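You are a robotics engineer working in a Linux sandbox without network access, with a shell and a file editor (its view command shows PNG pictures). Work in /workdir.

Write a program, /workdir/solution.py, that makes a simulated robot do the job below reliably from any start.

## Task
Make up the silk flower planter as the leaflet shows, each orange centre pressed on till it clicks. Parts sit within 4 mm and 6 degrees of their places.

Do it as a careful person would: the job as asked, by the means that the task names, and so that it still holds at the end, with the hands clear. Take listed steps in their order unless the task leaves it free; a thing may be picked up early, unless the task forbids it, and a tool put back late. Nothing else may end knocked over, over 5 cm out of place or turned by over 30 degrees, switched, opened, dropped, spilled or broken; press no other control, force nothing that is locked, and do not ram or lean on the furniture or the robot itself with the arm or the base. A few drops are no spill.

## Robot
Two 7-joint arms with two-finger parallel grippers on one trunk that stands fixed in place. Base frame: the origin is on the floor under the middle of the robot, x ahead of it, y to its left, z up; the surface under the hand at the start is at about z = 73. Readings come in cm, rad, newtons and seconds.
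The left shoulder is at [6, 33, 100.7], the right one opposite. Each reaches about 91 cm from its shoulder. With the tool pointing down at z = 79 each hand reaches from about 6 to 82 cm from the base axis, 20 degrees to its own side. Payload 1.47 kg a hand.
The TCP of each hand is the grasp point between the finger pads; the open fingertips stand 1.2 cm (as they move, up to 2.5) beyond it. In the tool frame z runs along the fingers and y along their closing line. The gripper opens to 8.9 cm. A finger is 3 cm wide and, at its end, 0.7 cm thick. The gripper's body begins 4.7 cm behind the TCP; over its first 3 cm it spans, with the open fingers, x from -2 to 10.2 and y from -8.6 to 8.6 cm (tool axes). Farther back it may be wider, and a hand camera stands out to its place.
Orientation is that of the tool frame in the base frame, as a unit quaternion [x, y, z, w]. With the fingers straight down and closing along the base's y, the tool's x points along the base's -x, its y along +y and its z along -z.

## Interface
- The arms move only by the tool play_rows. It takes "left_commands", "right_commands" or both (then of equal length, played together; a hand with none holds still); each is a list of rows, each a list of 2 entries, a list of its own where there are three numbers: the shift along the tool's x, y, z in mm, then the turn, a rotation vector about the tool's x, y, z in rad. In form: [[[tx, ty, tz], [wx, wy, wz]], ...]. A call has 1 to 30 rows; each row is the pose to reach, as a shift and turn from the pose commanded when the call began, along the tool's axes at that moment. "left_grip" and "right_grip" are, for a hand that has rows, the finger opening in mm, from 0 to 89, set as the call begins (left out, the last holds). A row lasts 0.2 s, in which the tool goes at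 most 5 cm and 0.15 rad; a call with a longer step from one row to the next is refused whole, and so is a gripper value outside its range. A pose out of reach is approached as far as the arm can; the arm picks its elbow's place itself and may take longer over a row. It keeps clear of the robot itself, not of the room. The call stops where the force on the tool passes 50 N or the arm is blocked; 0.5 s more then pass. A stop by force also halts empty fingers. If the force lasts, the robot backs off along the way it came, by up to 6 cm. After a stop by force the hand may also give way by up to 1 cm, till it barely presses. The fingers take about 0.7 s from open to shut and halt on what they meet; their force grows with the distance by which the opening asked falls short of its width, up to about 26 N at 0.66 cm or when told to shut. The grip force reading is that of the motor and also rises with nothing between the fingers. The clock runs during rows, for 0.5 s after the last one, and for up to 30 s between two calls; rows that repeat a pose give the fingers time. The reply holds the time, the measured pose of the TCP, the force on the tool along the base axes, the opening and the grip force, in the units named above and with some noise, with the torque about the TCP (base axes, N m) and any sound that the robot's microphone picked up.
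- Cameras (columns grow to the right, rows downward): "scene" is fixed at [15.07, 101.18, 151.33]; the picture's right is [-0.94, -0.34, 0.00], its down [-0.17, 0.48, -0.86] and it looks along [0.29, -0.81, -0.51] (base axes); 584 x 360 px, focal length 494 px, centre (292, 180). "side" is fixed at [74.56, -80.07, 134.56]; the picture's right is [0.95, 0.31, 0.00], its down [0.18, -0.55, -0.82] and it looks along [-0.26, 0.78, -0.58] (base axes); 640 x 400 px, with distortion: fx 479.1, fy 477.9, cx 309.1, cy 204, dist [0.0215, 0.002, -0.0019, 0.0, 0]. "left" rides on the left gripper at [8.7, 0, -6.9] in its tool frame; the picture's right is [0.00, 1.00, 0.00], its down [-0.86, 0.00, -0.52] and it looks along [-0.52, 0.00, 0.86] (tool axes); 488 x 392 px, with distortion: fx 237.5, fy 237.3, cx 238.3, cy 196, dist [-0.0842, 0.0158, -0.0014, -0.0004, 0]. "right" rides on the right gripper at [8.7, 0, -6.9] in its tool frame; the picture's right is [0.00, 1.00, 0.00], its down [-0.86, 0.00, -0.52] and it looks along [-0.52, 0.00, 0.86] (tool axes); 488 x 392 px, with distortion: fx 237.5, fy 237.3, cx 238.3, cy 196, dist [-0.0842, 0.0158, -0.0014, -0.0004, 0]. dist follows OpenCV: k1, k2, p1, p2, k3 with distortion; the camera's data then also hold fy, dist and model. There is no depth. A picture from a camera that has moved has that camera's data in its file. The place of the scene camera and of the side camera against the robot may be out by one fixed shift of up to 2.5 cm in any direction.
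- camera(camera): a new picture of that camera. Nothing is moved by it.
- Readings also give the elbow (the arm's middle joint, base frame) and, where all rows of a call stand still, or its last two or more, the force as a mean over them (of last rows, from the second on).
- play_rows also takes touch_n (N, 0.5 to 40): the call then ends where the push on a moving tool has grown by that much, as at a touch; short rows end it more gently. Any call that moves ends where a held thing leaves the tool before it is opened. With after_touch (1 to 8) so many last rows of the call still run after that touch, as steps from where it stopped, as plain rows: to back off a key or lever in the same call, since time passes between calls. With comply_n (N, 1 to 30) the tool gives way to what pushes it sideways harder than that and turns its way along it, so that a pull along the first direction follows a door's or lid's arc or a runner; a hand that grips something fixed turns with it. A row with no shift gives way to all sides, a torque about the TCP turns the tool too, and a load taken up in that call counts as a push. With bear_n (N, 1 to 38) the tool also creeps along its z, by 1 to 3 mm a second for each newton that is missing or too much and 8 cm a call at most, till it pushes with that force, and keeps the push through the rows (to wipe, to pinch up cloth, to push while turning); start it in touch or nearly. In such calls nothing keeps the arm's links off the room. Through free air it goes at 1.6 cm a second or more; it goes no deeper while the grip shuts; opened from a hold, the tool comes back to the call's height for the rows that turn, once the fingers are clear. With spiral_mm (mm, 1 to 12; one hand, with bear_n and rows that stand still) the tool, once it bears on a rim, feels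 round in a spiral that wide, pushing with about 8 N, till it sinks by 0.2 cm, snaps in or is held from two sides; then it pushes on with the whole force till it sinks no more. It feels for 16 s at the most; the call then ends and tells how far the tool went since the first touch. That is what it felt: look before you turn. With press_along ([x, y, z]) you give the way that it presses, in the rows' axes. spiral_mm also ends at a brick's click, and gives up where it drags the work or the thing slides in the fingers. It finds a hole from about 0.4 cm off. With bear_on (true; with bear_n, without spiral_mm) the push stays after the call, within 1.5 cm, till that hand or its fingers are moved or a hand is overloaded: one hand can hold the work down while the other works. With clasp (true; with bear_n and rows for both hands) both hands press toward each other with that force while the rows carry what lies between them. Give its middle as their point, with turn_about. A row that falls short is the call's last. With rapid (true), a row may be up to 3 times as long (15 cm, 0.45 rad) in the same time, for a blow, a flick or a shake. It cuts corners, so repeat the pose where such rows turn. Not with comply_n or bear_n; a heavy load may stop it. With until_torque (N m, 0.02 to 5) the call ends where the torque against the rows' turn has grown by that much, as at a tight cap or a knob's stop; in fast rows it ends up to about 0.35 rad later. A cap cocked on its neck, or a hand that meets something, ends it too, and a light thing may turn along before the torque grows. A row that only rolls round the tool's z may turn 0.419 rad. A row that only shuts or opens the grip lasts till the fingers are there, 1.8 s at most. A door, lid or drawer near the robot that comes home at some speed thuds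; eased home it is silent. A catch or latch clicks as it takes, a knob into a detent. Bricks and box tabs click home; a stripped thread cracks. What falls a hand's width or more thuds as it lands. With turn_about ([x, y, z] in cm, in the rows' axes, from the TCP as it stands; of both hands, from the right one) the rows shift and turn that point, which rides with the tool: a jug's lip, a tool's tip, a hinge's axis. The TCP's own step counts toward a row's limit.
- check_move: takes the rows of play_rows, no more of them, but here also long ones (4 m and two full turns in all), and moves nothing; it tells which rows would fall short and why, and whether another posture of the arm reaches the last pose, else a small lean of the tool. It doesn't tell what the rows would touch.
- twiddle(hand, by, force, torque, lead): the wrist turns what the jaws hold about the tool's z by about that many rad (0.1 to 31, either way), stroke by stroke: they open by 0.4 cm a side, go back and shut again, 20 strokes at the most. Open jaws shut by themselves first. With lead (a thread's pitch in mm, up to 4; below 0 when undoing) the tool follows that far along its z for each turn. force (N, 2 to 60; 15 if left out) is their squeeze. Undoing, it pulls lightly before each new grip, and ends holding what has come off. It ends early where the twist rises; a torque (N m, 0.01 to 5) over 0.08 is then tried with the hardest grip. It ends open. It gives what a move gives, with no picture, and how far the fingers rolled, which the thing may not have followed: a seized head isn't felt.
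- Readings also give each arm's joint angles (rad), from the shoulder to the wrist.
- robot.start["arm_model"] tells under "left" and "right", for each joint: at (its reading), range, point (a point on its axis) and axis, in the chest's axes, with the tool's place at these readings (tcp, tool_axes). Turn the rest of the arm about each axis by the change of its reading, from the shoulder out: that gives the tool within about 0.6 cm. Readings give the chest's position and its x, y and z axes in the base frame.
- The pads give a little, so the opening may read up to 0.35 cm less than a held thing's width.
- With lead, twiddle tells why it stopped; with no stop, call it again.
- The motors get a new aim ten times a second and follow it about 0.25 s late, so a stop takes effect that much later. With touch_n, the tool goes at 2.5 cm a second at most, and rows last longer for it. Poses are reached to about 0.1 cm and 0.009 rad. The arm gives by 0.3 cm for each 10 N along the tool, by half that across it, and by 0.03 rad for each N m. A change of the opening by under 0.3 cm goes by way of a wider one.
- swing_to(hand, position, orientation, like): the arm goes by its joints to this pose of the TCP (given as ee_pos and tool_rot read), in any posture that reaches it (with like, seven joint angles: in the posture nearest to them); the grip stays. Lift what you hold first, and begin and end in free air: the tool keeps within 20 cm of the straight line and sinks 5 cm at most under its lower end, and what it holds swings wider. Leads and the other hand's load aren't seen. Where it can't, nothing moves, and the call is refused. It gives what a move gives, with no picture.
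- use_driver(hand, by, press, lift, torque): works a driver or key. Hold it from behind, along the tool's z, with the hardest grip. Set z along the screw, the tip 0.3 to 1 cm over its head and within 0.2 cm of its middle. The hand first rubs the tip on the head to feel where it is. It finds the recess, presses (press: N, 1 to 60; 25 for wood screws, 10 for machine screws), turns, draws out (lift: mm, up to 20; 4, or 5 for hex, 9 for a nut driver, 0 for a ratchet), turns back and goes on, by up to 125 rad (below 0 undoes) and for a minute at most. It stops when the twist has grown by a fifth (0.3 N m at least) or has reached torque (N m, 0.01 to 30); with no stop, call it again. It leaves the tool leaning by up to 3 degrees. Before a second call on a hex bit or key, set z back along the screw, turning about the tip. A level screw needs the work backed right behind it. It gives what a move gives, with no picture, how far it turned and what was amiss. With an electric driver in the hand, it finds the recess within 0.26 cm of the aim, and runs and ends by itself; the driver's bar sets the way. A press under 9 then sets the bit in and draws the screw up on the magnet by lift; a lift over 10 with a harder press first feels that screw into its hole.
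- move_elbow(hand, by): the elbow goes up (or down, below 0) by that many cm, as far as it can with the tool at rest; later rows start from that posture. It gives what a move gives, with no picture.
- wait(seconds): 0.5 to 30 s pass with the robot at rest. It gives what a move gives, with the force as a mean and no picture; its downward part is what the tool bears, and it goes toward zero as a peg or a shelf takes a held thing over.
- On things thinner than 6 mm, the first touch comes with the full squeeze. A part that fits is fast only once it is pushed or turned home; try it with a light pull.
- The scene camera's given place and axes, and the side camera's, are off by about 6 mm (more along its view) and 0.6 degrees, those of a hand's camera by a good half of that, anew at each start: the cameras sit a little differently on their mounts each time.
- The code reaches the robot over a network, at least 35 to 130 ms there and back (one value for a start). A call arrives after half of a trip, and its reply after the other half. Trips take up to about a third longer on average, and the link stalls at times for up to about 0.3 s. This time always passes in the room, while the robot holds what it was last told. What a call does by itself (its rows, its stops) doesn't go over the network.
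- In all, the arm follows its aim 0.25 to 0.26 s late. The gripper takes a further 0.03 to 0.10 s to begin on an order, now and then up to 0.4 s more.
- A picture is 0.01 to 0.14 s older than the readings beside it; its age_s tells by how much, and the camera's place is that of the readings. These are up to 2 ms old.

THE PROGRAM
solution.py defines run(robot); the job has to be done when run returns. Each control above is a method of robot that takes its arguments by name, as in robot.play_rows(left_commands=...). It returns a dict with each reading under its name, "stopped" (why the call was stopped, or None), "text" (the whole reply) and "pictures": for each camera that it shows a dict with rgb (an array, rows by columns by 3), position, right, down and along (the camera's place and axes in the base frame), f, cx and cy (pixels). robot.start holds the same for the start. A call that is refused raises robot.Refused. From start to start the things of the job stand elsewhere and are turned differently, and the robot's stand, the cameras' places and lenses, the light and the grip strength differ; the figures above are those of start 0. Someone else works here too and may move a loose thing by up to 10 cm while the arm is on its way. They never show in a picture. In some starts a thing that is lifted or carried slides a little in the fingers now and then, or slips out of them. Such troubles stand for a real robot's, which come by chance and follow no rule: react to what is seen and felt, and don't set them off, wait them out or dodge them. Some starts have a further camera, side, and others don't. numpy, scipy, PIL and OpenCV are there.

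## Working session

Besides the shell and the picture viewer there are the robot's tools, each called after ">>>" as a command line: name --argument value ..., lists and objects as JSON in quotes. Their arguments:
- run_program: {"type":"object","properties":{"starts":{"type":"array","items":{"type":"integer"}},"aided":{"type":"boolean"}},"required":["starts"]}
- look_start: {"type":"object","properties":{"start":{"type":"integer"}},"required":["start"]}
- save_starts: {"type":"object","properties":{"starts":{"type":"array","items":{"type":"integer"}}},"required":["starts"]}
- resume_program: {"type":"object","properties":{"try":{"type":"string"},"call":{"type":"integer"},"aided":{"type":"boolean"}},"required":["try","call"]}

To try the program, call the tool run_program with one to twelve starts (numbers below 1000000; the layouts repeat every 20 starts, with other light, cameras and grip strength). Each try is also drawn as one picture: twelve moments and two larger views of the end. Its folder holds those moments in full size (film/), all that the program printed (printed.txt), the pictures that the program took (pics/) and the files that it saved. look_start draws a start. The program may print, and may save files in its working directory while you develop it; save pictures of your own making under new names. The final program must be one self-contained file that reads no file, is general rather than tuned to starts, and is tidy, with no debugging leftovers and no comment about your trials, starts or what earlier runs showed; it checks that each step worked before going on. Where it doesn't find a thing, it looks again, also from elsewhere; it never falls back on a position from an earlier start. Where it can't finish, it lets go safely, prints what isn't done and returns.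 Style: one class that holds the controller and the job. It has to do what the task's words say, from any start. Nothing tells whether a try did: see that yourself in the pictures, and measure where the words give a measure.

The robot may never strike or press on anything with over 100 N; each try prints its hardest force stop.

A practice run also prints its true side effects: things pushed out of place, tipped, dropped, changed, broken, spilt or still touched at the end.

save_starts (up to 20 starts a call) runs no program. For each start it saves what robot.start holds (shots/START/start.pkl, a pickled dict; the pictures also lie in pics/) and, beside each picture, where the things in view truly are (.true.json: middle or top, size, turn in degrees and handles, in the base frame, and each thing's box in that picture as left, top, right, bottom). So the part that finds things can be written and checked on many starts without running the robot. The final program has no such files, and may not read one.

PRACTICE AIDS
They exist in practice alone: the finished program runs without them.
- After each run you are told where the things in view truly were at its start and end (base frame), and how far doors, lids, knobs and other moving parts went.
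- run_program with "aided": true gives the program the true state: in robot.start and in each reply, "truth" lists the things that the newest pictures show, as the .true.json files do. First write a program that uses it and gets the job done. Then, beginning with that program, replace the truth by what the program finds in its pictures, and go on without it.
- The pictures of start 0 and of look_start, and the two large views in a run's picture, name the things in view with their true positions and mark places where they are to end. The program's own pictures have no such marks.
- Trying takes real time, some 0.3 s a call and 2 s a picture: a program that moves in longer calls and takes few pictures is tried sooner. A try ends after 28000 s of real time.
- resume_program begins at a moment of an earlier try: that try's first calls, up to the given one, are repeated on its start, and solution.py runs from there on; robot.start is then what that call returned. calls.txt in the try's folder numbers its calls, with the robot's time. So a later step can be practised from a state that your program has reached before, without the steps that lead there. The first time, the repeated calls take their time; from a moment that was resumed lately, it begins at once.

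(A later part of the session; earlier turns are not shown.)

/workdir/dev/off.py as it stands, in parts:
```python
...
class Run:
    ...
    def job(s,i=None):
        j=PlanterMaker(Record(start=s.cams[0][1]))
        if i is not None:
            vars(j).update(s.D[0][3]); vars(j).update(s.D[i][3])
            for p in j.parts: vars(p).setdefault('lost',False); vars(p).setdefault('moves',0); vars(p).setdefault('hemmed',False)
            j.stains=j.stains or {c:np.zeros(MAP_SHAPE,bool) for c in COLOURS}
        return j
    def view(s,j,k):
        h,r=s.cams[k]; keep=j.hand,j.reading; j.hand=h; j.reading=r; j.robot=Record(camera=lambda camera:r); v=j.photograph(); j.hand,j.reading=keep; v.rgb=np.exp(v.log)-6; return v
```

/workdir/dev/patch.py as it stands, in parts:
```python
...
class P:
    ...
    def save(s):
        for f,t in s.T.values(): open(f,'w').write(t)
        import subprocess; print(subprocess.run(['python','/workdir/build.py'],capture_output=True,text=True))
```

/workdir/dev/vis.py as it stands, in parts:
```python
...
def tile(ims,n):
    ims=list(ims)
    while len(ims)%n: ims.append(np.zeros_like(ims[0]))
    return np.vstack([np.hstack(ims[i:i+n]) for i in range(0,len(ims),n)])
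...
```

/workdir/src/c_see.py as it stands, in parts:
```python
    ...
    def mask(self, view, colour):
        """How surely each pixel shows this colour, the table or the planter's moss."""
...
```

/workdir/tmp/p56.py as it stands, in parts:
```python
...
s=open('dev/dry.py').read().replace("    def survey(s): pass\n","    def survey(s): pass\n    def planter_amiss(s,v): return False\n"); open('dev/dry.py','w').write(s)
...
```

>>> run_program --starts '[1749,1769,1790,1806,1820,1842,1865,1891,1912,1934,1955,1976]' --aided true

```text
start 1749: the program ran to its end; ended at 985 s after 577 calls; force stops 0; side effects: none; picture: runs/030_start1749/film.png
truly, at the start (base frame, cm): flower planter middle [59.3, -1.0, 75.4], turned -90.0 degrees; flower stem middle [47.4, 19.1, 80.0], turned -63.0 degrees; leaf pair middle [48.6, 2.7, 73.7], turned -31.0 degrees; flower calyx middle [52.2, 29.8, 73.5], turned 138.0 degrees; large pink petal cup middle [72.8, -28.8, 74.0], turned -180.0 degrees; small pink petal cup middle [65.2, -30.5, 74.0], turned 125.0 degrees; flower stem middle [50.8, 20.9, 80.0], turned -63.0 degrees; leaf pair middle [81.4, 25.2, 73.7], turned 8.0 degrees; flower calyx middle [60.7, 17.9, 73.5], turned -48.0 degrees; large yellow petal cup middle [47.9, -13.2, 74.0], turned -148.0 degrees; small yellow petal cup middle [52.1, -22.5, 74.0], turned 123.0 degrees; flower stem middle [54.1, 22.6, 80.0], turned -63.0 degrees; leaf pair middle [60.4, 31.4, 73.7], turned 10.0 degrees; flower calyx middle [35.4, 18.7, 73.5], turned -170.0 degrees; large purple petal cup middle [66.1, -18.7, 74.0], turned -97.0 degrees; small purple petal cup middle [42.5, -23.5, 74.0], turned -98.0 degrees
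truly, at the end (base frame, cm): flower planter middle [59.3, -1.0, 75.4], turned -90.0 degrees; flower stem middle [60.1, 7.8, 81.0], turned -103.0 degrees; leaf pair middle [60.1, -1.0, 80.8], turned -90.0 degrees; flower calyx middle [60.1, 7.8, 84.6], turned 121.0 degrees; large pink petal cup middle [60.0, 7.8, 86.1], turned 111.0 degrees; small pink petal cup middle [60.0, 7.8, 86.9], turned 129.0 degrees; flower stem middle [60.1, -9.9, 81.0], turned -102.0 degrees; leaf pair middle [60.0, 7.8, 80.8], turned 91.0 degrees; flower calyx middle [60.2, -1.0, 84.6], turned -147.0 degrees; large yellow petal cup middle [60.1, -1.0, 86.1], turned -167.0 degrees; small yellow petal cup middle [60.2, -1.0, 86.9], turned 127.0 degrees; flower stem middle [60.2, -1.0, 81.0], turned -52.0 degrees; leaf pair middle [60.1, -9.9, 80.8], turned -91.0 degrees; flower calyx middle [60.1, -9.9, 84.6], turned -171.0 degrees; large purple petal cup middle [60.1, -9.9, 86.1], turned -97.0 degrees; small purple petal cup middle [60.1, -9.8, 86.9], turned -97.0 degrees
The planter is made up.

start 1769: the program ran to its end; ended at 1054 s after 651 calls; force stops 0; side effects: none; picture: runs/030_start1769/film.png
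truly, at the start (base frame, cm): flower planter middle [59.3, -1.0, 75.4], turned -90.0 degrees; flower stem middle [47.4, 19.1, 80.0], turned -63.0 degrees; leaf pair middle [48.6, 2.7, 73.7], turned -31.0 degrees; flower calyx middle [52.2, 29.8, 73.5], turned 138.0 degrees; large pink petal cup middle [72.8, -28.8, 74.0], turned -180.0 degrees; small pink petal cup middle [65.2, -30.5, 74.0], turned 125.0 degrees; flower stem middle [50.8, 20.9, 80.0], turned -63.0 degrees; leaf pair middle [81.4, 25.2, 73.7], turned 8.0 degrees; flower calyx middle [60.7, 17.9, 73.5], turned -48.0 degrees; large yellow petal cup middle [47.9, -13.2, 74.0], turned -148.0 degrees; small yellow petal cup middle [52.1, -22.5, 74.0], turned 123.0 degrees; flower stem middle [54.1, 22.6, 80.0], turned -63.0 degrees; leaf pair middle [60.4, 31.4, 73.7], turned 10.0 degrees; flower calyx middle [35.4, 18.7, 73.5], turned -170.0 degrees; large purple petal cup middle [66.1, -18.7, 74.0], turned -97.0 degrees; small purple petal cup middle [42.5, -23.5, 74.0], turned -98.0 degrees
truly, at the end (base frame, cm): flower planter middle [59.3, -1.0, 75.4], turned -90.0 degrees; flower stem middle [60.1, 7.8, 81.0], turned -100.0 degrees; leaf pair middle [60.1, -1.0, 80.8], turned -89.0 degrees; flower calyx middle [60.1, -1.0, 84.6], turned 87.0 degrees; large pink petal cup middle [60.0, 7.8, 86.1], turned 94.0 degrees; small pink petal cup middle [60.1, 7.8, 86.9], turned 127.0 degrees; flower stem middle [60.1, -1.0, 81.0], turned -64.0 degrees; leaf pair middle [60.1, 7.8, 80.8], turned -88.0 degrees; flower calyx middle [60.1, 7.8, 84.6], turned -79.0 degrees; large yellow petal cup middle [60.1, -1.0, 86.1], turned -167.0 degrees; small yellow petal cup middle [60.1, -1.0, 86.9],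 turned 125.0 degrees; flower stem middle [60.1, -9.8, 81.0], turned -63.0 degrees; leaf pair middle [60.1, -9.9, 80.8], turned -90.0 degrees; flower calyx middle [60.1, -9.9, 84.6], turned -138.0 degrees; large purple petal cup middle [60.0, -9.9, 86.1], turned -97.0 degrees; small purple petal cup middle [60.1, -9.8, 86.9], turned -97.0 degrees
The planter is made up.

start 1790: the program ran to its end; ended at 1142 s after 680 calls; force stops 0; side effects: none; picture: runs/030_start1790/film.png
truly, at the start (base frame, cm): flower planter middle [59.4, -8.8, 75.4], turned -91.0 degrees; flower stem middle [57.4, 9.0, 80.0], turned -90.0 degrees; leaf pair middle [46.3, 18.1, 73.7], turned 108.0 degrees; flower calyx middle [37.8, 18.1, 73.5], turned 73.0 degrees; large pink petal cup middle [64.6, -29.2, 74.0], turned -150.0 degrees; small pink petal cup middle [37.8, -36.2, 74.0], turned -112.0 degrees; flower stem middle [61.2, 9.0, 80.0], turned -90.0 degrees; leaf pair middle [56.0, 16.6, 73.7], turned 10.0 degrees; flower calyx middle [38.9, 10.5, 73.5], turned 134.0 degrees; large yellow petal cup middle [80.6, -33.2, 74.0], turned 59.0 degrees; small yellow petal cup middle [48.6, -4.9, 74.0], turned 89.0 degrees; flower stem middle [65.0, 9.0, 80.0], turned -90.0 degrees; leaf pair middle [76.4, 20.4, 73.7], turned -2.0 degrees; flower calyx middle [48.9, -17.2, 73.5], turned -83.0 degrees; large purple petal cup middle [47.2, -25.2, 74.0], turned 98.0 degrees; small purple petal cup middle [56.3, -26.2, 74.0], turned 30.0 degrees
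truly, at the end (base frame, cm): flower planter middle [59.4, -8.8, 75.4], turned -91.0 degrees; flower stem middle [60.1, -17.6, 81.0], turned -100.0 degrees; leaf pair middle [60.2, -8.8, 80.8], turned 91.0 degrees; flower calyx middle [60.2, -8.8, 84.6], turned 73.0 degrees; large pink petal cup middle [60.3, -0.1, 86.1], turned -179.0 degrees; small pink petal cup middle [60.4, 0.0, 86.9], turned -100.0 degrees; flower stem middle [60.4, -0.1, 81.0], turned -101.0 degrees; leaf pair middle [60.1, -17.7, 80.8], turned -91.0 degrees; flower calyx middle [60.1, -17.6, 84.6], turned 135.0 degrees; large yellow petal cup middle [60.2, -8.8, 86.1], turned -21.0 degrees; small yellow petal cup middle [60.2, -8.8, 86.9], turned 92.0 degrees; flower stem middle [60.2, -8.8, 81.0], turned -80.0 degrees; leaf pair middle [60.4, 0.0, 80.8], turned 89.0 degrees; flower calyx middle [60.4, -0.1, 84.6], turned -84.0 degrees; large purple petal cup middle [60.1, -17.6, 86.1], turned 67.0 degrees; small purple petal cup middle [60.1, -17.6, 86.9], turned 81.0 degrees
The planter is made up.

start 1806: the program ran to its end; ended at 1039 s after 622 calls; force stops 0; side effects: none; picture: runs/030_start1806/film.png
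truly, at the start (base frame, cm): flower planter middle [54.3, 4.0, 75.4], turned -90.0 degrees; flower stem middle [51.0, 23.5, 80.0], turned -72.0 degrees; leaf pair middle [40.8, 11.4, 73.7], turned -179.0 degrees; flower calyx middle [40.3, 31.1, 73.5], turned 168.0 degrees; large pink petal cup middle [41.5, -2.2, 74.0], turned 160.0 degrees; small pink petal cup middle [62.9, -15.2, 74.0], turned 11.0 degrees; flower stem middle [54.6, 24.7, 80.0], turned -72.0 degrees; leaf pair middle [64.7, 25.5, 73.7], turned -89.0 degrees; flower calyx middle [32.7, 37.5, 73.5], turned 18.0 degrees; large yellow petal cup middle [51.9, -22.3, 74.0], turned 172.0 degrees; small yellow petal cup middle [34.0, 22.5, 74.0], turned -36.0 degrees; flower stem middle [58.2, 25.9, 80.0], turned -72.0 degrees; leaf pair middle [55.4, 35.1, 73.7], turned -18.0 degrees; flower calyx middle [41.4, 6.2, 73.5], turned 60.0 degrees; large purple petal cup middle [63.5, -4.4, 74.0], turned 0.0 degrees; small purple petal cup middle [30.8, 4.0, 74.0], turned -31.0 degrees
truly, at the end (base frame, cm): flower planter middle [54.3, 4.0, 75.4], turned -90.0 degrees; flower stem middle [55.1, 12.8, 81.0], turned -73.0 degrees; leaf pair middle [55.1, 4.1, 80.8], turned -89.0 degrees; flower calyx middle [55.1, 12.7, 84.6], turned 169.0 degrees; large pink petal cup middle [55.1, 12.7, 86.1], turned 140.0 degrees; small pink petal cup middle [55.1, 12.8, 86.9], turned 2.0 degrees; flower stem middle [55.1, 4.0, 81.0], turned -72.0 degrees; leaf pair middle [55.1, 12.8, 80.8], turned -90.0 degrees; flower calyx middle [55.2, -4.9, 84.6], turned -72.0 degrees; large yellow petal cup middle [55.1, 4.0, 86.1], turned 173.0 degrees; small yellow petal cup middle [55.1, 4.0, 86.9], turned -39.0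 degrees; flower stem middle [55.1, -4.8, 81.0], turned -72.0 degrees; leaf pair middle [55.1, -4.8, 80.8], turned -92.0 degrees; flower calyx middle [55.1, 4.0, 84.6], turned 31.0 degrees; large purple petal cup middle [55.1, -4.9, 86.1], turned -28.0 degrees; small purple petal cup middle [55.1, -4.8, 86.9], turned -34.0 degrees
The planter is made up.

start 1820: the program ran to its end; ended at 818 s after 524 calls; force stops 0; side effects: none; picture: runs/030_start1820/film.png
truly, at the start (base frame, cm): flower planter middle [64.3, -11.0, 75.4], turned -90.0 degrees; flower stem middle [65.1, 10.8, 80.0], turned -103.0 degrees; leaf pair middle [38.5, 2.3, 73.7], turned 48.0 degrees; flower calyx middle [82.6, 26.7, 73.5], turned -160.0 degrees; large pink petal cup middle [64.3, -32.9, 74.0], turned -119.0 degrees; small pink petal cup middle [43.1, -12.6, 74.0], turned 20.0 degrees; flower stem middle [68.8, 9.9, 80.0], turned -103.0 degrees; leaf pair middle [52.5, 9.8, 73.7], turned 144.0 degrees; flower calyx middle [39.4, -5.3, 73.5], turned -103.0 degrees; large yellow petal cup middle [73.7, -6.9, 74.0], turned -178.0 degrees; small yellow petal cup middle [73.5, -23.2, 74.0], turned -142.0 degrees; flower stem middle [72.5, 9.0, 80.0], turned -103.0 degrees; leaf pair middle [50.8, 20.7, 73.7], turned 64.0 degrees; flower calyx middle [56.1, -15.0, 73.5], turned -87.0 degrees; large purple petal cup middle [45.6, -25.3, 74.0], turned 163.0 degrees; small purple petal cup middle [50.7, -9.4, 74.0], turned 170.0 degrees
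truly, at the end (base frame, cm): flower planter middle [64.3, -11.0, 75.4], turned -90.0 degrees; flower stem middle [65.1, -11.1, 81.0], turned -113.0 degrees; leaf pair middle [65.1, -19.9, 80.8], turned 90.0 degrees; flower calyx middle [65.1, -11.1, 84.6], turned 180.0 degrees; large pink petal cup middle [65.1, -2.2, 86.1], turned -129.0 degrees; small pink petal cup middle [65.1, -2.2, 86.9], turned 18.0 degrees; flower stem middle [65.1, -19.9, 81.0], turned -122.0 degrees; leaf pair middle [65.1, -11.1, 80.8], turned 90.0 degrees; flower calyx middle [65.1, -19.9, 84.6], turned -103.0 degrees; large yellow petal cup middle [65.1, -11.0, 86.1], turned 132.0 degrees; small yellow petal cup middle [65.1, -11.1, 86.9], turned -151.0 degrees; flower stem middle [65.1, -2.2, 81.0], turned -124.0 degrees; leaf pair middle [65.1, -2.2, 80.8], turned 90.0 degrees; flower calyx middle [65.1, -2.2, 84.6], turned -107.0 degrees; large purple petal cup middle [65.1, -19.8, 86.1], turned -167.0 degrees; small purple petal cup middle [65.1, -19.9, 86.9], turned -149.0 degrees
The planter is made up.

start 1842: the program ran to its end; ended at 1083 s after 672 calls; force stops 0; side effects: none; picture: runs/030_start1842/film.png
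truly, at the start (base frame, cm): flower planter middle [49.8, -8.9, 75.4], turned -90.0 degrees; flower stem middle [50.5, 12.9, 80.0], turned -87.0 degrees; leaf pair middle [28.4, -0.8, 73.7], turned 93.0 degrees; flower calyx middle [37.4, 16.1, 73.5], turned 67.0 degrees; large pink petal cup middle [42.7, -27.6, 74.0], turned 91.0 degrees; small pink petal cup middle [30.1, -27.7, 74.0], turned -83.0 degrees; flower stem middle [54.3, 13.1, 80.0], turned -87.0 degrees; leaf pair middle [50.0, 21.7, 73.7], turned -116.0 degrees; flower calyx middle [25.3, 12.9, 73.5], turned -68.0 degrees; large yellow petal cup middle [39.6, -15.6, 74.0], turned -101.0 degrees; small yellow petal cup middle [37.4, -4.7, 74.0], turned 114.0 degrees; flower stem middle [58.1, 13.2, 80.0], turned -87.0 degrees; leaf pair middle [66.7, 23.1, 73.7], turned -21.0 degrees; flower calyx middle [42.3, 26.2, 73.5], turned -167.0 degrees; large purple petal cup middle [57.0, -28.0, 74.0], turned 175.0 degrees; small purple petal cup middle [58.5, -5.1, 74.0], turned 38.0 degrees
truly, at the end (base frame, cm): flower planter middle [49.8, -8.9, 75.4], turned -90.0 degrees; flower stem middle [50.6, -9.0, 81.0], turned -75.0 degrees; leaf pair middle [50.7, -8.9, 80.8], turned 89.0 degrees; flower calyx middle [50.6, -17.8, 84.6], turned 86.0 degrees; large pink petal cup middle [50.7, -0.1, 86.1], turned 63.0 degrees; small pink petal cup middle [50.7, -0.1, 86.9], turned -88.0 degrees; flower stem middle [50.6, -17.7, 81.0], turned -89.0 degrees; leaf pair middle [50.7, -17.7, 80.8], turned -92.0 degrees; flower calyx middle [50.6, -8.9, 84.6], turned -68.0 degrees; large yellow petal cup middle [50.6, -9.0, 86.1], turned -112.0 degrees; small yellow petal cup middle [50.6, -9.0, 86.9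], turned 101.0 degrees; flower stem middle [50.7, -0.1, 81.0], turned -71.0 degrees; leaf pair middle [50.7, -0.1, 80.8], turned -90.0 degrees; flower calyx middle [50.7, -0.2, 84.6], turned 141.0 degrees; large purple petal cup middle [50.6, -17.7, 86.1], turned 146.0 degrees; small purple petal cup middle [50.7, -17.7, 86.9], turned 15.0 degrees
The planter is made up.

start 1865: the program ran to its end; ended at 902 s after 527 calls; force stops 0; side effects: none; picture: runs/030_start1865/film.png
truly, at the start (base frame, cm): flower planter middle [59.8, -5.3, 75.4], turned -92.0 degrees; flower stem middle [55.0, 12.1, 80.0], turned -94.0 degrees; leaf pair middle [34.7, 1.5, 73.7], turned -19.0 degrees; flower calyx middle [45.4, 21.1, 73.5], turned 88.0 degrees; large pink petal cup middle [38.2, -12.0, 74.0], turned -8.0 degrees; small pink petal cup middle [46.2, -33.7, 74.0], turned -73.0 degrees; flower stem middle [58.8, 11.8, 80.0], turned -94.0 degrees; leaf pair middle [61.7, 24.4, 73.7], turned 20.0 degrees; flower calyx middle [36.9, 14.3, 73.5], turned 46.0 degrees; large yellow petal cup middle [59.2, -29.6, 74.0], turned -163.0 degrees; small yellow petal cup middle [36.7, -24.9, 74.0], turned 75.0 degrees; flower stem middle [62.6, 11.5, 80.0], turned -94.0 degrees; leaf pair middle [77.8, 24.8, 73.7], turned -122.0 degrees; flower calyx middle [43.7, 9.6, 73.5], turned 0.0 degrees; large purple petal cup middle [49.2, -8.8, 74.0], turned -33.0 degrees; small purple petal cup middle [65.2, -21.8, 74.0], turned -2.0 degrees
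truly, at the end (base frame, cm): flower planter middle [59.8, -5.3, 75.4], turned -92.0 degrees; flower stem middle [61.0, 3.5, 81.0], turned -100.0 degrees; leaf pair middle [60.2, -14.1, 80.8], turned -92.0 degrees; flower calyx middle [61.0, 3.5, 84.6], turned 87.0 degrees; large pink petal cup middle [61.0, 3.5, 86.1], turned -9.0 degrees; small pink petal cup middle [61.0, 3.5, 86.9], turned -75.0 degrees; flower stem middle [60.3, -14.2, 81.0], turned -103.0 degrees; leaf pair middle [61.0, 3.6, 80.8], turned -94.0 degrees; flower calyx middle [60.3, -14.2, 84.6], turned 46.0 degrees; large yellow petal cup middle [60.6, -5.4, 86.1], turned 177.0 degrees; small yellow petal cup middle [60.6, -5.4, 86.9], turned 76.0 degrees; flower stem middle [60.6, -5.4, 81.0], turned -105.0 degrees; leaf pair middle [60.7, -5.4, 80.8], turned 88.0 degrees; flower calyx middle [60.6, -5.4, 84.6], turned 1.0 degrees; large purple petal cup middle [60.3, -14.2, 86.1], turned -53.0 degrees; small purple petal cup middle [60.3, -14.2, 86.9], turned 1.0 degrees
The planter is made up.

start 1891: the program ran to its end; ended at 965 s after 584 calls; force stops 0; side effects: none; picture: runs/030_start1891/film.png
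truly, at the start (base frame, cm): flower planter middle [54.3, 4.0, 75.4], turned -90.0 degrees; flower stem middle [54.0, 22.0, 80.0], turned -87.0 degrees; leaf pair middle [44.1, 10.4, 73.7], turned -130.0 degrees; flower calyx middle [44.0, 19.6, 73.5], turned -149.0 degrees; large pink petal cup middle [40.5, -5.9, 74.0], turned 115.0 degrees; small pink petal cup middle [30.3, -20.5, 74.0], turned -160.0 degrees; flower stem middle [57.8, 22.2, 80.0], turned -87.0 degrees; leaf pair middle [33.9, 16.0, 73.7], turned -147.0 degrees; flower calyx middle [33.7, 26.2, 73.5], turned -49.0 degrees; large yellow petal cup middle [48.4, -16.9, 74.0], turned -155.0 degrees; small yellow petal cup middle [63.1, 10.4, 74.0], turned 31.0 degrees; flower stem middle [61.6, 22.4, 80.0], turned -87.0 degrees; leaf pair middle [67.4, 34.0, 73.7], turned 79.0 degrees; flower calyx middle [32.4, 36.8, 73.5], turned -54.0 degrees; large purple petal cup middle [60.9, -15.3, 74.0], turned 15.0 degrees; small purple petal cup middle [45.8, -25.5, 74.0], turned -155.0 degrees
truly, at the end (base frame, cm): flower planter middle [54.3, 4.0, 75.4], turned -90.0 degrees; flower stem middle [55.1, 12.8, 81.0], turned -76.0 degrees; leaf pair middle [55.1, 12.8, 80.8], turned -90.0 degrees; flower calyx middle [55.2, -4.9, 84.6], turned -170.0 degrees; large pink petal cup middle [55.0, 12.7, 86.1], turned 96.0 degrees; small pink petal cup middle [55.1, 12.8, 86.9], turned -166.0 degrees; flower stem middle [55.1, 4.0, 81.0], turned -75.0 degrees; leaf pair middle [55.1, 4.0, 80.8], turned -92.0 degrees; flower calyx middle [55.1, 12.7, 84.6], turned -48.0 degrees; large yellow petal cup middle [55.1, 4.0, 86.1], turned -146.0 degrees; small yellow petal cup middle [55.1, 4.0, 86.9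], turned 48.0 degrees; flower stem middle [55.1, -4.9, 81.0], turned -86.0 degrees; leaf pair middle [55.1, -4.8, 80.8], turned 90.0 degrees; flower calyx middle [55.0, 4.0, 84.6], turned -84.0 degrees; large purple petal cup middle [55.1, -4.9, 86.1], turned 14.0 degrees; small purple petal cup middle [55.1, -4.9, 86.9], turned -132.0 degrees
The planter is made up.

start 1912: the program ran to its end; ended at 838 s after 546 calls; force stops 0; side effects: none; picture: runs/030_start1912/film.png
truly, at the start (base frame, cm): flower planter middle [56.7, 2.1, 75.4], turned -83.0 degrees; flower stem middle [61.1, 23.0, 80.0], turned -106.0 degrees; leaf pair middle [53.7, 33.2, 73.7], turned -117.0 degrees; flower calyx middle [35.5, 24.4, 73.5], turned 6.0 degrees; large pink petal cup middle [73.9, -25.2, 74.0], turned -117.0 degrees; small pink petal cup middle [46.7, -22.2, 74.0], turned 1.0 degrees; flower stem middle [64.8, 22.0, 80.0], turned -106.0 degrees; leaf pair middle [69.9, 33.6, 73.7], turned -102.0 degrees; flower calyx middle [43.6, 35.0, 73.5], turned 38.0 degrees; large yellow petal cup middle [68.2, -5.0, 74.0], turned 171.0 degrees; small yellow petal cup middle [45.7, 8.9, 74.0], turned 171.0 degrees; flower stem middle [68.4, 21.0, 80.0], turned -106.0 degrees; leaf pair middle [44.9, 17.7, 73.7], turned 155.0 degrees; flower calyx middle [47.3, 0.4, 73.5], turned -71.0 degrees; large purple petal cup middle [67.5, -13.5, 74.0], turned -173.0 degrees; small purple petal cup middle [39.9, -21.3, 74.0], turned 22.0 degrees
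truly, at the end (base frame, cm): flower planter middle [56.7, 2.1, 75.4], turned -83.0 degrees; flower stem middle [58.5, -6.5, 81.0], turned -107.0 degrees; leaf pair middle [58.5, -6.5, 80.8], turned -85.0 degrees; flower calyx middle [57.5, 2.2, 84.6], turned 4.0 degrees; large pink petal cup middle [56.3, 10.9, 86.1], turned -97.0 degrees; small pink petal cup middle [56.4, 10.9, 86.9], turned 3.0 degrees; flower stem middle [56.4, 10.9, 81.0], turned 123.0 degrees; leaf pair middle [56.4, 10.9, 80.8], turned -84.0 degrees; flower calyx middle [58.5, -6.5, 84.6], turned 51.0 degrees; large yellow petal cup middle [57.4, 2.2, 86.1], turned 140.0 degrees; small yellow petal cup middle [57.4, 2.2, 86.9], turned 137.0 degrees; flower stem middle [57.4, 2.2, 81.0], turned -107.0 degrees; leaf pair middle [57.4, 2.2, 80.8], turned 97.0 degrees; flower calyx middle [56.3, 11.0, 84.6], turned -71.0 degrees; large purple petal cup middle [58.5, -6.6, 86.1], turned 177.0 degrees; small purple petal cup middle [58.5, -6.6, 86.9], turned 21.0 degrees
The planter is made up.

start 1934: the program ran to its end; ended at 929 s after 538 calls; force stops 0; side effects: none; picture: runs/030_start1934/film.png
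truly, at the start (base frame, cm): flower planter middle [54.3, -2.3, 75.4], turned 98.0 degrees; flower stem middle [46.0, 18.9, 80.0], turned -101.0 degrees; leaf pair middle [31.0, 26.7, 73.7], turned 94.0 degrees; flower calyx middle [30.0, 17.5, 73.5], turned -61.0 degrees; large pink petal cup middle [28.7, -28.9, 74.0], turned -66.0 degrees; small pink petal cup middle [48.0, -26.3, 74.0], turned 143.0 degrees; flower stem middle [49.8, 18.2, 80.0], turned -101.0 degrees; leaf pair middle [51.3, 29.1, 73.7], turned -78.0 degrees; flower calyx middle [29.1, -0.4, 73.5], turned 16.0 degrees; large yellow petal cup middle [26.2, -9.3, 74.0], turned -152.0 degrees; small yellow petal cup middle [36.8, -18.2, 74.0], turned -33.0 degrees; flower stem middle [53.5, 17.5, 80.0], turned -101.0 degrees; leaf pair middle [40.1, 31.2, 73.7], turned 20.0 degrees; flower calyx middle [33.0, 11.2, 73.5], turned 14.0 degrees; large purple petal cup middle [38.5, -5.7, 74.0], turned 103.0 degrees; small purple petal cup middle [59.1, -33.0, 74.0], turned -50.0 degrees
truly, at the end (base frame, cm): flower planter middle [54.3, -2.3, 75.4], turned 98.0 degrees; flower stem middle [54.7, -11.2, 81.0], turned -100.0 degrees; leaf pair middle [54.7, -11.2, 80.8], turned -83.0 degrees; flower calyx middle [52.3, 6.3, 84.6], turned -61.0 degrees; large pink petal cup middle [54.7, -11.2, 86.1], turned -66.0 degrees; small pink petal cup middle [54.7, -11.2, 86.9], turned 139.0 degrees; flower stem middle [53.5, -2.5, 81.0], turned -100.0 degrees; leaf pair middle [53.5, -2.5, 80.8], turned -83.0 degrees; flower calyx middle [53.5, -2.5, 84.6], turned 15.0 degrees; large yellow petal cup middle [53.5, -2.5, 86.1], turned -161.0 degrees; small yellow petal cup middle [53.5, -2.5,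 86.9], turned -36.0 degrees; flower stem middle [52.3, 6.3, 81.0], turned -100.0 degrees; leaf pair middle [52.4, 6.2, 80.8], turned -83.0 degrees; flower calyx middle [54.7, -11.2, 84.6], turned 13.0 degrees; large purple petal cup middle [52.3, 6.2, 86.1], turned 91.0 degrees; small purple petal cup middle [52.3, 6.3, 86.9], turned -47.0 degrees
The planter is made up.

start 1955: the program ran to its end; ended at 1004 s after 603 calls; force stops 0; side effects: none; picture: runs/030_start1955/film.png
truly, at the start (base frame, cm): flower planter middle [49.3, -6.0, 75.4], turned -90.0 degrees; flower stem middle [47.4, 14.0, 80.0], turned -90.0 degrees; leaf pair middle [38.3, 25.2, 73.7], turned -103.0 degrees; flower calyx middle [40.6, -16.5, 73.5], turned -55.0 degrees; large pink petal cup middle [61.6, -34.8, 74.0], turned 157.0 degrees; small pink petal cup middle [39.4, -23.3, 74.0], turned -109.0 degrees; flower stem middle [51.2, 14.0, 80.0], turned -90.0 degrees; leaf pair middle [69.2, 28.4, 73.7], turned 120.0 degrees; flower calyx middle [36.3, 7.2, 73.5], turned 84.0 degrees; large yellow petal cup middle [35.3, -33.2, 74.0], turned 159.0 degrees; small yellow petal cup middle [26.9, -0.4, 74.0], turned -51.0 degrees; flower stem middle [55.0, 14.0, 80.0], turned -90.0 degrees; leaf pair middle [28.4, 22.7, 73.7], turned -13.0 degrees; flower calyx middle [34.5, -12.6, 73.5], turned -94.0 degrees; large purple petal cup middle [53.7, -25.4, 74.0], turned -66.0 degrees; small purple petal cup middle [45.9, -36.3, 74.0], turned 50.0 degrees
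truly, at the end (base frame, cm): flower planter middle [49.3, -6.0, 75.4], turned -90.0 degrees; flower stem middle [50.1, -6.0, 81.0], turned -70.0 degrees; leaf pair middle [50.1, -6.0, 80.8], turned -91.0 degrees; flower calyx middle [50.1, -14.9, 84.6], turned -65.0 degrees; large pink petal cup middle [50.1, 2.8, 86.1], turned -163.0 degrees; small pink petal cup middle [50.1, 2.8, 86.9], turned -108.0 degrees; flower stem middle [50.1, -14.9, 81.0], turned -89.0 degrees; leaf pair middle [50.2, -14.8, 80.8], turned -90.0 degrees; flower calyx middle [50.1, -6.1, 84.6], turned 103.0 degrees; large yellow petal cup middle [50.1, -6.1, 86.1], turned 139.0 degrees; small yellow petal cup middle [50.1, -6.0, 86.9], turned -48.0 degrees; flower stem middle [50.1, 2.8, 81.0], turned -70.0 degrees; leaf pair middle [50.1, 2.9, 80.8], turned 91.0 degrees; flower calyx middle [50.1, 2.9, 84.6], turned -93.0 degrees; large purple petal cup middle [50.1, -14.9, 86.1], turned -56.0 degrees; small purple petal cup middle [50.1, -14.8, 86.9], turned 122.0 degrees
The planter is made up.

start 1976: the program ran to its end; ended at 845 s after 552 calls; force stops 0; side effects: none; picture: runs/030_start1976/film.png
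truly, at the start (base frame, cm): flower planter middle [65.2, 0.8, 75.4], turned 91.0 degrees; flower stem middle [63.4, 17.9, 80.0], turned -87.0 degrees; leaf pair middle [40.4, 22.3, 73.7], turned 37.0 degrees; flower calyx middle [49.2, 34.3, 73.5], turned 89.0 degrees; large pink petal cup middle [42.0, -17.8, 74.0], turned 147.0 degrees; small pink petal cup middle [56.8, -8.3, 74.0], turned 175.0 degrees; flower stem middle [67.2, 18.1, 80.0], turned -87.0 degrees; leaf pair middle [61.3, 30.1, 73.7], turned 147.0 degrees; flower calyx middle [55.2, 3.2, 73.5], turned -95.0 degrees; large yellow petal cup middle [52.2, -18.8, 74.0], turned -1.0 degrees; small yellow petal cup middle [44.1, -30.1, 74.0], turned -60.0 degrees; flower stem middle [71.0, 18.2, 80.0], turned -87.0 degrees; leaf pair middle [76.8, 29.0, 73.7], turned -154.0 degrees; flower calyx middle [40.7, -7.2, 73.5], turned -94.0 degrees; large purple petal cup middle [62.8, -19.1, 74.0], turned 19.0 degrees; small purple petal cup middle [54.7, -30.3, 74.0], turned -48.0 degrees
truly, at the end (base frame, cm): flower planter middle [65.2, 0.8, 75.4], turned 91.0 degrees; flower stem middle [64.5, -8.1, 81.0], turned -125.0 degrees; leaf pair middle [64.5, 0.7, 80.8], turned 91.0 degrees; large pink petal cup middle [64.4, -8.0, 86.1], turned 117.0 degrees; small pink petal cup middle [64.5, -8.1, 86.9], turned 165.0 degrees; flower stem middle [64.4, 0.8, 81.0], turned -88.0 degrees; leaf pair middle [64.3, 9.6, 80.8], turned -89.0 degrees; flower calyx middle [64.2, 9.5, 84.6], turned -94.0 degrees; large yellow petal cup middle [64.4, 0.8, 86.1], turned -30.0 degrees; small yellow petal cup middle [64.4, 0.7, 86.9], turned -58.0 degrees; flower stem middle [64.2, 9.6, 81.0], turned -87.0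 degrees; leaf pair middle [64.5, -8.0, 80.8], turned 91.0 degrees; flower calyx middle [64.4, -8.1, 84.6], turned -85.0 degrees; large purple petal cup middle [64.3, 9.6, 86.1], turned -32.0 degrees; small purple petal cup middle [64.2, 9.6, 86.9], turned -23.0 degrees; bow pick middle [67.7, 5.2, 77.5], turned 91.0 degrees
The planter is made up.
```

```bash
cd /workdir; cp -r src tmp/src_v8; for d in runs/027_* runs/030_*; do case $d in *1549) continue;; esac; echo "${d:5}: $(grep -h "MISHAP\|DOUBT\|DRAW\|STRAIGHTEN\|BAD GRASP\|REFUSED\|MOVED\|FINAL\|FOUND" $d/log.txt | sed 's/TRUE.*//; s/the //g; s/  */ /g' | cut -c1-110 | tr '\n' ';') probes $(grep -c probe $d/log.txt) pushes $(grep -c ' push ' $d/log.txt)"; done | cut -c1-520
```

```text
027_start1570: MISHAP green leaf is not where it was; FOUND leaf [42.6 10. 73. ] tilt 0 None 0.83 ;FINAL 15 parts; pin leaf yaw0, yel leaf yaw1, pur leaf yaw1; probes 21 pushes 0
027_start1593: FINAL 15 parts; pin leaf yaw0, yel leaf yaw1, pur leaf yaw1; probes 28 pushes 0
027_start1607:  STRAIGHTEN bow bow 4.2 left [64.72387665 2.35150044 82.22316955 0.38707678 45. 0. ] inf;FINAL 15 parts; pin leaf yaw2, yel leaf yaw0, pur leaf yaw1; probes 27 pushes 0
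027_start1626:  BAD GRASP False 6.99;MISHAP purple large could not be gripped; FOUND large [62.9 -7.4 73. ] tilt 0 None 0.84 ;FINAL 15 parts; pin leaf yaw0, yel leaf yaw1, pur leaf yaw0; probes 25 pushes 0
027_start1641: FINAL 15 parts; pin leaf yaw-1, yel leaf yaw1, pur leaf yaw1; probes 20 pushes 0
027_start1664: MISHAP purple large is not where it was; FOUND large [ 62.2 -27.8 72.9] tilt 0 None 0.82 ;FINAL 15 parts; pin leaf yaw0, yel leaf yaw1, pur leaf yaw-1; probes 20 pushes 0
027_start1683:  BAD GRASP True 2.34;MISHAP green leaf could not be gripped; FOUND leaf [48.4 40.2 72.9] tilt 0 None 0.84 ;FINAL 15 parts; pin leaf yaw-1, yel leaf yaw1, pur leaf yaw-1; probes 22 pushes 0
027_start1708: FINAL 15 parts; pin leaf yaw0, yel leaf yaw-1, pur leaf yaw0; probes 19 pushes 0
027_start1737: MISHAP calyx would not go into its place; FOUND calyx [ 43.1 -13.3 73. ] tilt 0 None 0.8 ;FINAL 15 parts; pin leaf yaw0, yel leaf yaw0, pur leaf yaw0; probes 35 pushes 0
030_start1749: MISHAP green leaf is not where it was; FOUND leaf [44. -1.8 73. ] tilt 0 None 0.83 ; DRAW 29 1.5 [-14. 0.];FINAL 15 parts; pin leaf yaw1, yel leaf yaw0, pur leaf yaw-1; probes 24 pushes 0
030_start1769:  DRAW 17 2.2 [-11. 0.];MISHAP green calyx is not where it was; FOUND calyx [37.3 11.6 73. ] tilt 0 None 0.79 ;MISHAP large has shifted in fingers;FINAL 15 parts; pin leaf yaw2, yel leaf yaw1, pur leaf yaw0; probes 25 pushes 0
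030_start1790: MISHAP green leaf is not where it was; FOUND leaf [49.7 24. 72.9] tilt 0 None 0.83 ; DRAW 34 0.9 [-5.8 -1.6];MISHAP green leaf could not be taken to its place; FOUND leaf [76.3 20.3 72.9] tilt 0 None 0.84 ;MISHAP green leaf is not where it was; FOUND leaf [37.4 1.4 72.9] tilt 0 None 0.72 ;MISHAP orange centre is not where it was; FOUND centre [ 41.8 -41.4 72.9] tilt 0 None 0.67 ;MISHAP orange centre is not where it was; FOUND centre [ 41.7 -41.4 72.9] tilt 0 None 0.65 ;MISHAP orange centre is not whe
030_start1806:  DRAW 1 4.4 [1. 3.9];FINAL 15 parts; pin leaf yaw0, yel leaf yaw1, pur leaf yaw-2; probes 27 pushes 0
030_start1820: FINAL 15 parts; pin leaf yaw0, yel leaf yaw0, pur leaf yaw0; probes 21 pushes 0
030_start1842:  STRAIGHTEN leaf yellow -3.3 left [45.75560917 -8.90472966 83.16875244 -0.19827802 45. 0. ] 1.1; STRAIGHTEN leaf pink -10.5 left [45.79167308 -0.1204241 83.16875244 -0.19827802 45. 0. ] 0.1; STRAIGHTEN leaf purple -4.3 left [ 45.71717185 -17.74361904 83.16875244 -0.19827802 45. 0. ] 1.1;MISHAP large would not go into its place; FOUND large [28.4 1.9 73. ] tilt 0 None 0.83 ;FINAL 15 parts; pin leaf yaw0, yel leaf yaw-1, pur leaf yaw-2; probes 40 pushes 0
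030_start1865:  STRAIGHTEN leaf pink -5.4 left [55.98489285 3.66683553 83.18132863 -2.13905271 45. 0. ] 0.1;FINAL 15 parts; pin leaf yaw-2, yel leaf yaw0, pur leaf yaw0; probes 25 pushes 0
030_start1891:  DOUBT;FINAL 15 parts; pin leaf yaw0, yel leaf yaw-2, pur leaf yaw0; probes 29 pushes 0
030_start1912: FINAL 15 parts; pin leaf yaw-1, yel leaf yaw0, pur leaf yaw-2; probes 33 pushes 0
030_start1934: FINAL 15 parts; pin leaf yaw-1, yel leaf yaw-1, pur leaf yaw-1; probes 26 pushes 0
030_start1955: MISHAP green leaf is not where it was; FOUND leaf [74.6 27.6 73. ] tilt 0 None 0.84 ;FINAL 15 parts; pin leaf yaw1, yel leaf yaw-1, pur leaf yaw0; probes 30 pushes 0
030_start1976: MISHAP there is no room for fingers at leaf; STRAIGHTEN leaf pink -3.5 left [59.59195531 -8.03825671 83.19855416 0.70124724 45. 0. ] 0.1;FINAL 15 parts; pin leaf yaw0, yel leaf yaw0, pur leaf yaw0; probes 23 pushes 0
```

```bash
cd /workdir && f=runs/030_start1790/log.txt; n=$(grep -n DRAW $f | head -1 | cut -d: -f1); sed -n "$((n-16)),$((n+12))p" $f | cut -c1-170; echo ...; sed -n "$((n+13)),\$p" $f | grep -v "^  #" | grep -v "TRUE \[\|probe\|slip\|setting\|last look 1\|grasp\|WAYS" | cut -c1-150 | awk '/PLAN calyx/{s=1} /PLAN centre/{s=0} !s'
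```

```text
  #222 t408 r n30 [60.01, -17.58, 83.7] F [-0.4, -0.2, 0.9] w 1.87 {'touch_n': 2.5}  
  #223 t410 r n6 [59.95, -17.61, 83.13] F [0.1, -0.9, 0.7] w 1.87 {'touch_n': 2.5}  
  probe [0. 0.] foot [-0.07 -0.06] over seat 0.03 over entry -7.02 
  #224 t412 r n3 [59.96, -17.59, 83.13] F [-0.5, -0.6, -0.1] w 2.6 {'right_grip': 26.7}  
  #225 t414 r n11 [60.02, -17.55, 91.15] F [-0.1, -0.3, 0.5] w 2.6   
  TRUE [('stem', [0.1, -0.1], 1.5, -100.0, 0), ('leaf pair', [0.0, -0.0], 16.8, -91.0, 2)]
PLAN leaf [] [49.7 24.  72.9] right -31 0
  #227 t430 r n14 [51.75, 20.67, 80.83] F [0.0, 0.1, 0.3] w 5.01 {'right_grip': 50.0}  
  #228 pic50 right
  inspect leaf [ 0.04 -0.03  0.  ] -0.0 0.83
  grasp [ 51.2  21.3  76.  -59.9 -31.    0. ] 8.3
  #230 t432 r n5 [51.24, 21.32, 77.61] F [-0.1, 0.5, 0.0] w 3.41 {'right_grip': 34.0}  
  #231 pic51 right
  last look 0.99 0.0
  #232 t433 r n6 [51.26, 21.3, 75.99] F [-0.2, 0.2, -0.6] w 3.41 {'touch_n': 4}  
  #233 t435 r n3 [51.26, 21.3, 76.0] F [-0.9, -0.5, 1.1] w 2.37 {'right_grip': 21.5}  
  DRAW 34 0.9 [-5.8 -1.6]
  #234 t454 r n16 [45.52, 19.77, 76.24] F [0.1, 0.0, -0.4] w 2.37 {'touch_n': 3}  
  #235 t456 r n3 [45.52, 19.77, 76.24] F [0.3, -0.2, -0.5] w 3.12 {'right_grip': 31.7}  
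  #236 t457 r n5 [45.42, 19.82, 78.18] F [0.4, -0.1, -0.1] w 3.12   
PLAN leaf ['yellow'] [44.  22.5 72.9] right 0 0
  #238 t466 r n8 [44.43, 21.89, 81.79] F [1.2, 0.1, 0.4] w 5.04 {'right_grip': 50.0}  
  #239 pic52 right
  inspect leaf [-0.   -0.07  0.  ] -0.7 0.85
  grasp [ 43.9  22.4  75.6 -60.6   0.    0. ] 0.3
  #241 t468 r n4 [44.0, 22.36, 77.72] F [0.2, 0.9, 0.6] w 3.3 {'right_grip': 33.0}  
  #242 pic53 right
  last look 1.0 0.0
  #243 t470 r n7 [43.97, 22.39, 75.58] F [-0.7, 1.1, 0.5] w 3.3 {'touch_n': 4}  
...
MISHAP the green leaf could not be taken to its place
  BLOB leaf [76.3 20.1 75. ] 1440 3
  FOUND leaf [76.3 20.3 72.9] tilt 0 None 0.84 TRUE ([0.1, 0.1], 0.0, 'yaw', np.float64(89.1), 'tilt', 0)
PLAN leaf [] [76.3 20.3 72.9] left 16 90
  inspect leaf [ 0.03 -0.06  0.  ] 0.0 0.85
  set down [37.8  1.5 75.1 20.  16.   0. ] part pitch 16 rise 0
PLAN leaf ['pink'] [37.5  1.5 72.9] left 0 0
  inspect leaf [-0.17 -0.19  0.  ] 0.6 0.6
MISHAP the green leaf is not where it was
  BLOB leaf [37.3  1.4 74.1] 694 3
  FOUND leaf [37.4  1.4 72.9] tilt 0 None 0.72 TRUE ([0.0, -0.0], 0.0, 'yaw', np.float64(21.1), 'tilt', 0)
PLAN leaf ['pink'] [37.4  1.4 72.9] left 0 0
  inspect leaf [ 0.04 -0.07  0.  ] 0.6 0.61
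  last look 0.59 0.0
  review bow bow 0.1 0.8 TRUE None
  review leaf yellow 1.0 0.76 TRUE ([0.0, -0.1], 7.1, 'yaw', np.float64(1.1), 'tilt', 0)
  review leaf purple 0.9 0.76 TRUE ([0.1, -0.1], 7.1, 'yaw', np.float64(0.1), 'tilt', 0)
  review leaf pink -0.5 0.75 TRUE ([0.0, 0.0], 7.1, 'yaw', np.float64(0.1), 'tilt', 0)
PLAN centre ['yellow'] [42.9 -5.5 72.9] right 0 0
  inspect centre [0.03 0.01 0.  ] 0.0 0.76
  last look 0.74 0.0
PLAN centre ['purple'] [ 40.4 -14.2  72.9] right 0 0
  inspect centre [-0.01  0.01  0.  ] 0.0 0.78
  last look 0.9 0.0
PLAN centre ['pink'] [ 41.8 -41.4  72.9] right 0 0
  inspect centre [ 0.05 -0.03  0.  ] 0.0 0.56
MISHAP the orange centre is not where it was
  BLOB centre [ 41.9 -41.4  74.4] 118 3
  FOUND centre [ 41.8 -41.4  72.9] tilt 0 None 0.67 TRUE None
PLAN centre ['pink'] [ 41.8 -41.4  72.9] right 0 0
  inspect centre [ 0.05 -0.02  0.  ] 0.0 0.56
MISHAP the orange centre is not where it was
  BLOB centre [ 41.9 -41.4  74.4] 121 3
  FOUND centre [ 41.7 -41.4  72.9] tilt 0 None 0.65 TRUE None
PLAN centre ['pink'] [ 41.7 -41.4  72.9] right 0 0
  inspect centre [ 0.08 -0.02  0.  ] 0.0 0.55
MISHAP the orange centre is not where it was
  BLOB centre [ 41.9 -41.4  74.4] 122 3
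  FOUND centre [ 41.8 -41.4  72.9] tilt 0 None 0.65 TRUE None
PLAN centre ['pink'] [ 41.8 -41.4  72.9] right 0 0
  inspect centre [ 0.04 -0.02  0.  ] 0.0 0.56
MISHAP the orange centre is not where it was
  BLOB centre [ 41.9 -41.4  74.4] 119 3
  FOUND centre [ 41.8 -41.4  72.9] tilt 0 None 0.65 TRUE None
PLAN centre ['pink'] [ 41.8 -41.4  72.9] right 0 0
  inspect centre [ 0.02 -0.01  0.  ] 0.0 0.57
  last look 0.7 0.0
  review bow bow -0.1 0.79 TRUE None
  review leaf yellow 1.3 0.71 TRUE ([0.0, -0.0], 7.1, 'yaw', np.float64(2.1), 'tilt', 0)
  review leaf purple 0.8 0.73 TRUE ([0.1, -0.1], 7.1, 'yaw', np.float64(0.1), 'tilt', 0)
  review leaf pink -0.1 0.71 TRUE ([0.0, 0.0], 7.1, 'yaw', np.float64(0.1), 'tilt', 0)
FINAL 15 parts; pin leaf yaw0, yel leaf yaw2, pur leaf yaw0
```

```bash
cd /workdir && grep -B2 "inspect centre \[ 0.05 -0.03\|inspect leaf \[-0.17" runs/030_start1790/log.txt | grep pic; sed -n 1,75p src/c_see.py
```

```text
  #298 pic63 left
  #563 pic110 right
    # ---------------------------------------------------------------- pictures

    def photograph(self):
        """Takes a picture with the working hand's camera and frees it of distortion."""
        hand = self.hand
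        picture = self.robot.camera(camera=hand)["pictures"][hand]
        lens = np.array([[picture["f"], 0, picture["cx"]],
                         [0, picture.get("fy", picture["f"]), picture["cy"]], [0, 0, 1.0]])
        rgb = np.asarray(picture["rgb"], np.float32)
        maps = cv2.initUndistortRectifyMap(lens, np.array(picture.get("dist", [0.0] * 5)), None, lens,
                                           rgb.shape[1::-1], cv2.CV_32FC1)
        rgb = cv2.remap(cv2.GaussianBlur(rgb, (0, 0), 0.6), *maps, cv2.INTER_LINEAR)
        u, _, vt = np.linalg.svd(np.column_stack([picture["right"], picture["down"], picture["along"]]))
        view = Record(hand=hand, log=np.log(rgb + 6), lens=lens, given_axes=u @ vt, masks={},
                      given_origin=np.array(picture["position"], float))
        view.open = self.past_gripper(view, self.opening())
        self.mount(view, self.mounts[hand])
        return view

    def mount(self, view, correction):
        """Sets a picture's camera pose from the given one, the mount's error and the arm's offset."""
        view.origin = view.given_origin + view.given_axes @ correction[:3] - self.offsets[view.hand]
        view.axes = view.given_axes @ Rotation.from_rotvec(correction[3:]).as_matrix()

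    @staticmethod
    def past_gripper(view, opening):
        """Mask of the pixels that the hand's own gripper leaves free."""
        cos, sin = np.cos(np.radians(CAMERA_LEAN)), np.sin(np.radians(CAMERA_LEAN))
        axes = np.array([[0, -cos, -sin], [1, 0, 0], [0, -sin, cos]])
        mask = np.ones(view.log.shape[:2], np.uint8)
        tip, inner = fingertip(opening), opening / 2 - 0.15
        for side in (1, -1):
            for outline in (((0, 0.2), (1.1, 0.2), (1.9, -1.2), (1.9, -4.5), (0, -4.5)),
                            ((0, -3.0), (2.6, -3.0), (5.6, -6.0), (5.6, -8.0), (0, -8.0))):
                corners = np.array([(x, side * (inner + y), tip + z) for y, z in outline for x in (-1.7, 1.7)])
                pixels = (corners - CAMERA) @ axes @ view.lens.T
                cv2.fillConvexPoly(mask, cv2.convexHull((pixels[:, :2] / pixels[:, 2:]).astype(np.int32)), 0)
        mask[int(view.lens[1, 2] + 0.6 * view.lens[1, 1]):] = 0
        return mask.astype(np.float32)

    @staticmethod
    def project(view, points):
        pixels = (points - view.origin) @ view.axes @ view.lens.T
        return pixels[..., :2] / np.maximum(pixels[..., 2:], 1e-3)

    def sample(self, view, image, points):
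        """Values of an image of this view at a two-dimensional array of points in space."""
        pixels = self.project(view, points).astype(np.float32)
        return cv2.remap(image, pixels[..., 0], pixels[..., 1], cv2.INTER_LINEAR)

    def balance(self, views):
        """Takes the commonest colour over the middle of the table as each camera's reference."""
        x, y = np.mgrid[32:70:0.5, -45:45:0.5]
        points = np.dstack([x, y, np.full_like(x, self.table)])
        for hand in {view.hand for view in views}:
            log = np.vstack([self.sample(view, view.log, points)[self.sample(view, view.open, points) == 1]
                             for view in views if view.hand == hand])
            chroma = np.diff(log, axis=1)
            counts, *edges = np.histogram2d(*chroma.T, bins=150, range=[(-1, 0.5), (-1, 0.5)])
            peak = np.unravel_index(ndimage.gaussian_filter(counts, 2.5).argmax(), counts.shape)
            near = np.linalg.norm(chroma - [edges[0][peak[0]], edges[1][peak[1]]], axis=1) < 0.08
            self.wood[hand] = np.median(log[near], axis=0)

    def mask(self, view, colour):
        """How surely each pixel shows this colour, the table or the planter's moss."""
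        if colour not in view.masks:
            log = view.log - self.wood[view.hand]
            a, b = log[..., 0] - log[..., 1], log[..., 1] - log[..., 2]
            hue, strength = np.degrees(np.arctan2(b, a)), np.hypot(a, b)
            if colour == "table":
                warmth = 0.6 * a + 0.8 * b
                mask = (abs(0.6 * b - 0.8 * a) < 0.07) & (warmth > -0.13) & (warmth < 0.25) & (log[..., 1] > -1.0)
                mask = cv2.morphologyEx(mask.astype(np.uint8), cv2.MORPH_OPEN, np.ones((4, 4), np.uint8))
            elif colour == "moss":
                mask = (abs(wrapped(hue - 160)) < 30) & (strength > 0.16) & (strength < 0.38)
```

```bash
cd /workdir && sed -n 76,100p src/c_see.py; cat > tmp/t63.py <<'EOF'
import sys; sys.path.insert(0,'/workdir/dev')
from off import *
r=Run('030_start1790'); j=r.job(0); ims=[]
for k,c in ((63,'green'),(110,'orange')):
    v=r.view(j,k); m=j.mask(v,c)
    ys,xs=np.nonzero(ndimage.binary_opening(m[120:280,160:320]>0.5,iterations=2)); cx,cy=int(xs.mean())+160,int(ys.mean())+120
    h=70 if c=='green' else 35
    for im in (v.rgb,np.dstack([m]*3)*255): ims.append(cv2.resize(im[cy-h:cy+h,cx-h:cx+h].astype(np.float32),(350,350),interpolation=cv2.INTER_NEAREST))
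    log=v.log-j.wood[v.hand]; a,b=log[...,0]-log[...,1],log[...,1]-log[...,2]; hue,s=np.degrees(np.arctan2(b,a))%360,np.hypot(a,b)
    sel=np.zeros_like(m,bool); sel[cy-h:cy+h,cx-h:cx+h]=True; sel&=s>0.2
    print(c,np.percentile(hue[sel],[5,25,50,75,95]),np.percentile(s[sel],[5,25,50,75,95]),np.exp(j.wood[v.hand]))
save('/workdir/tmp/a.png',tile(ims,4).astype(np.float32),0.75)
EOF
python tmp/t63.py
```

```text
            else:
                middle, spread, least = COLOURS[colour]
                if colour == "green":
                    moss = cv2.morphologyEx(self.mask(view, "moss"), cv2.MORPH_OPEN, np.ones((4, 4), np.uint8))
                    least = least + 0.27 * cv2.dilate(moss, np.ones((5, 5), np.uint8))
                mask = ramp(strength - least, 0.25) * ramp(spread - abs(wrapped(hue - middle)), 6)
            view.masks[colour] = (mask * view.open).astype(np.float32)
        return view.masks[colour]

    def votes(self, views, colour, height):
        """For each cell of the map, in how many views the point at this height shows the colour."""
        total = np.zeros(MAP_SHAPE, np.float32)
        for view in views:
            corner = np.r_[MAP_ORIGIN, self.table + height] - view.origin
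            if corner[2] < -2:
                plane = view.lens @ view.axes.T @ np.column_stack([(0, MAP_CELL, 0), (MAP_CELL, 0, 0), corner])
                total += cv2.warpPerspective(self.mask(view, colour), plane, MAP_SHAPE[::-1],
                                             flags=cv2.INTER_LINEAR | cv2.WARP_INVERSE_MAP)
        return total

    def patches(self, views, colour, heights, least, gap=0.0):
        """Map points of each patch, gaps allowed, that shows the colour at all these heights and hardly ever the table."""
        showing = np.ones(MAP_SHAPE, bool)
        for height in heights:
            seen = self.votes(views, colour, height)
green [151.1  182.93 237.85 241.26 244.24] [0.21 0.24 0.28 0.49 0.66] [131.17  99.56  66.94]
orange [61.12 68.34 72.32 75.59 78.81] [0.29 0.75 0.98 1.18 1.49] [132.18  98.87  66.3 ]
```

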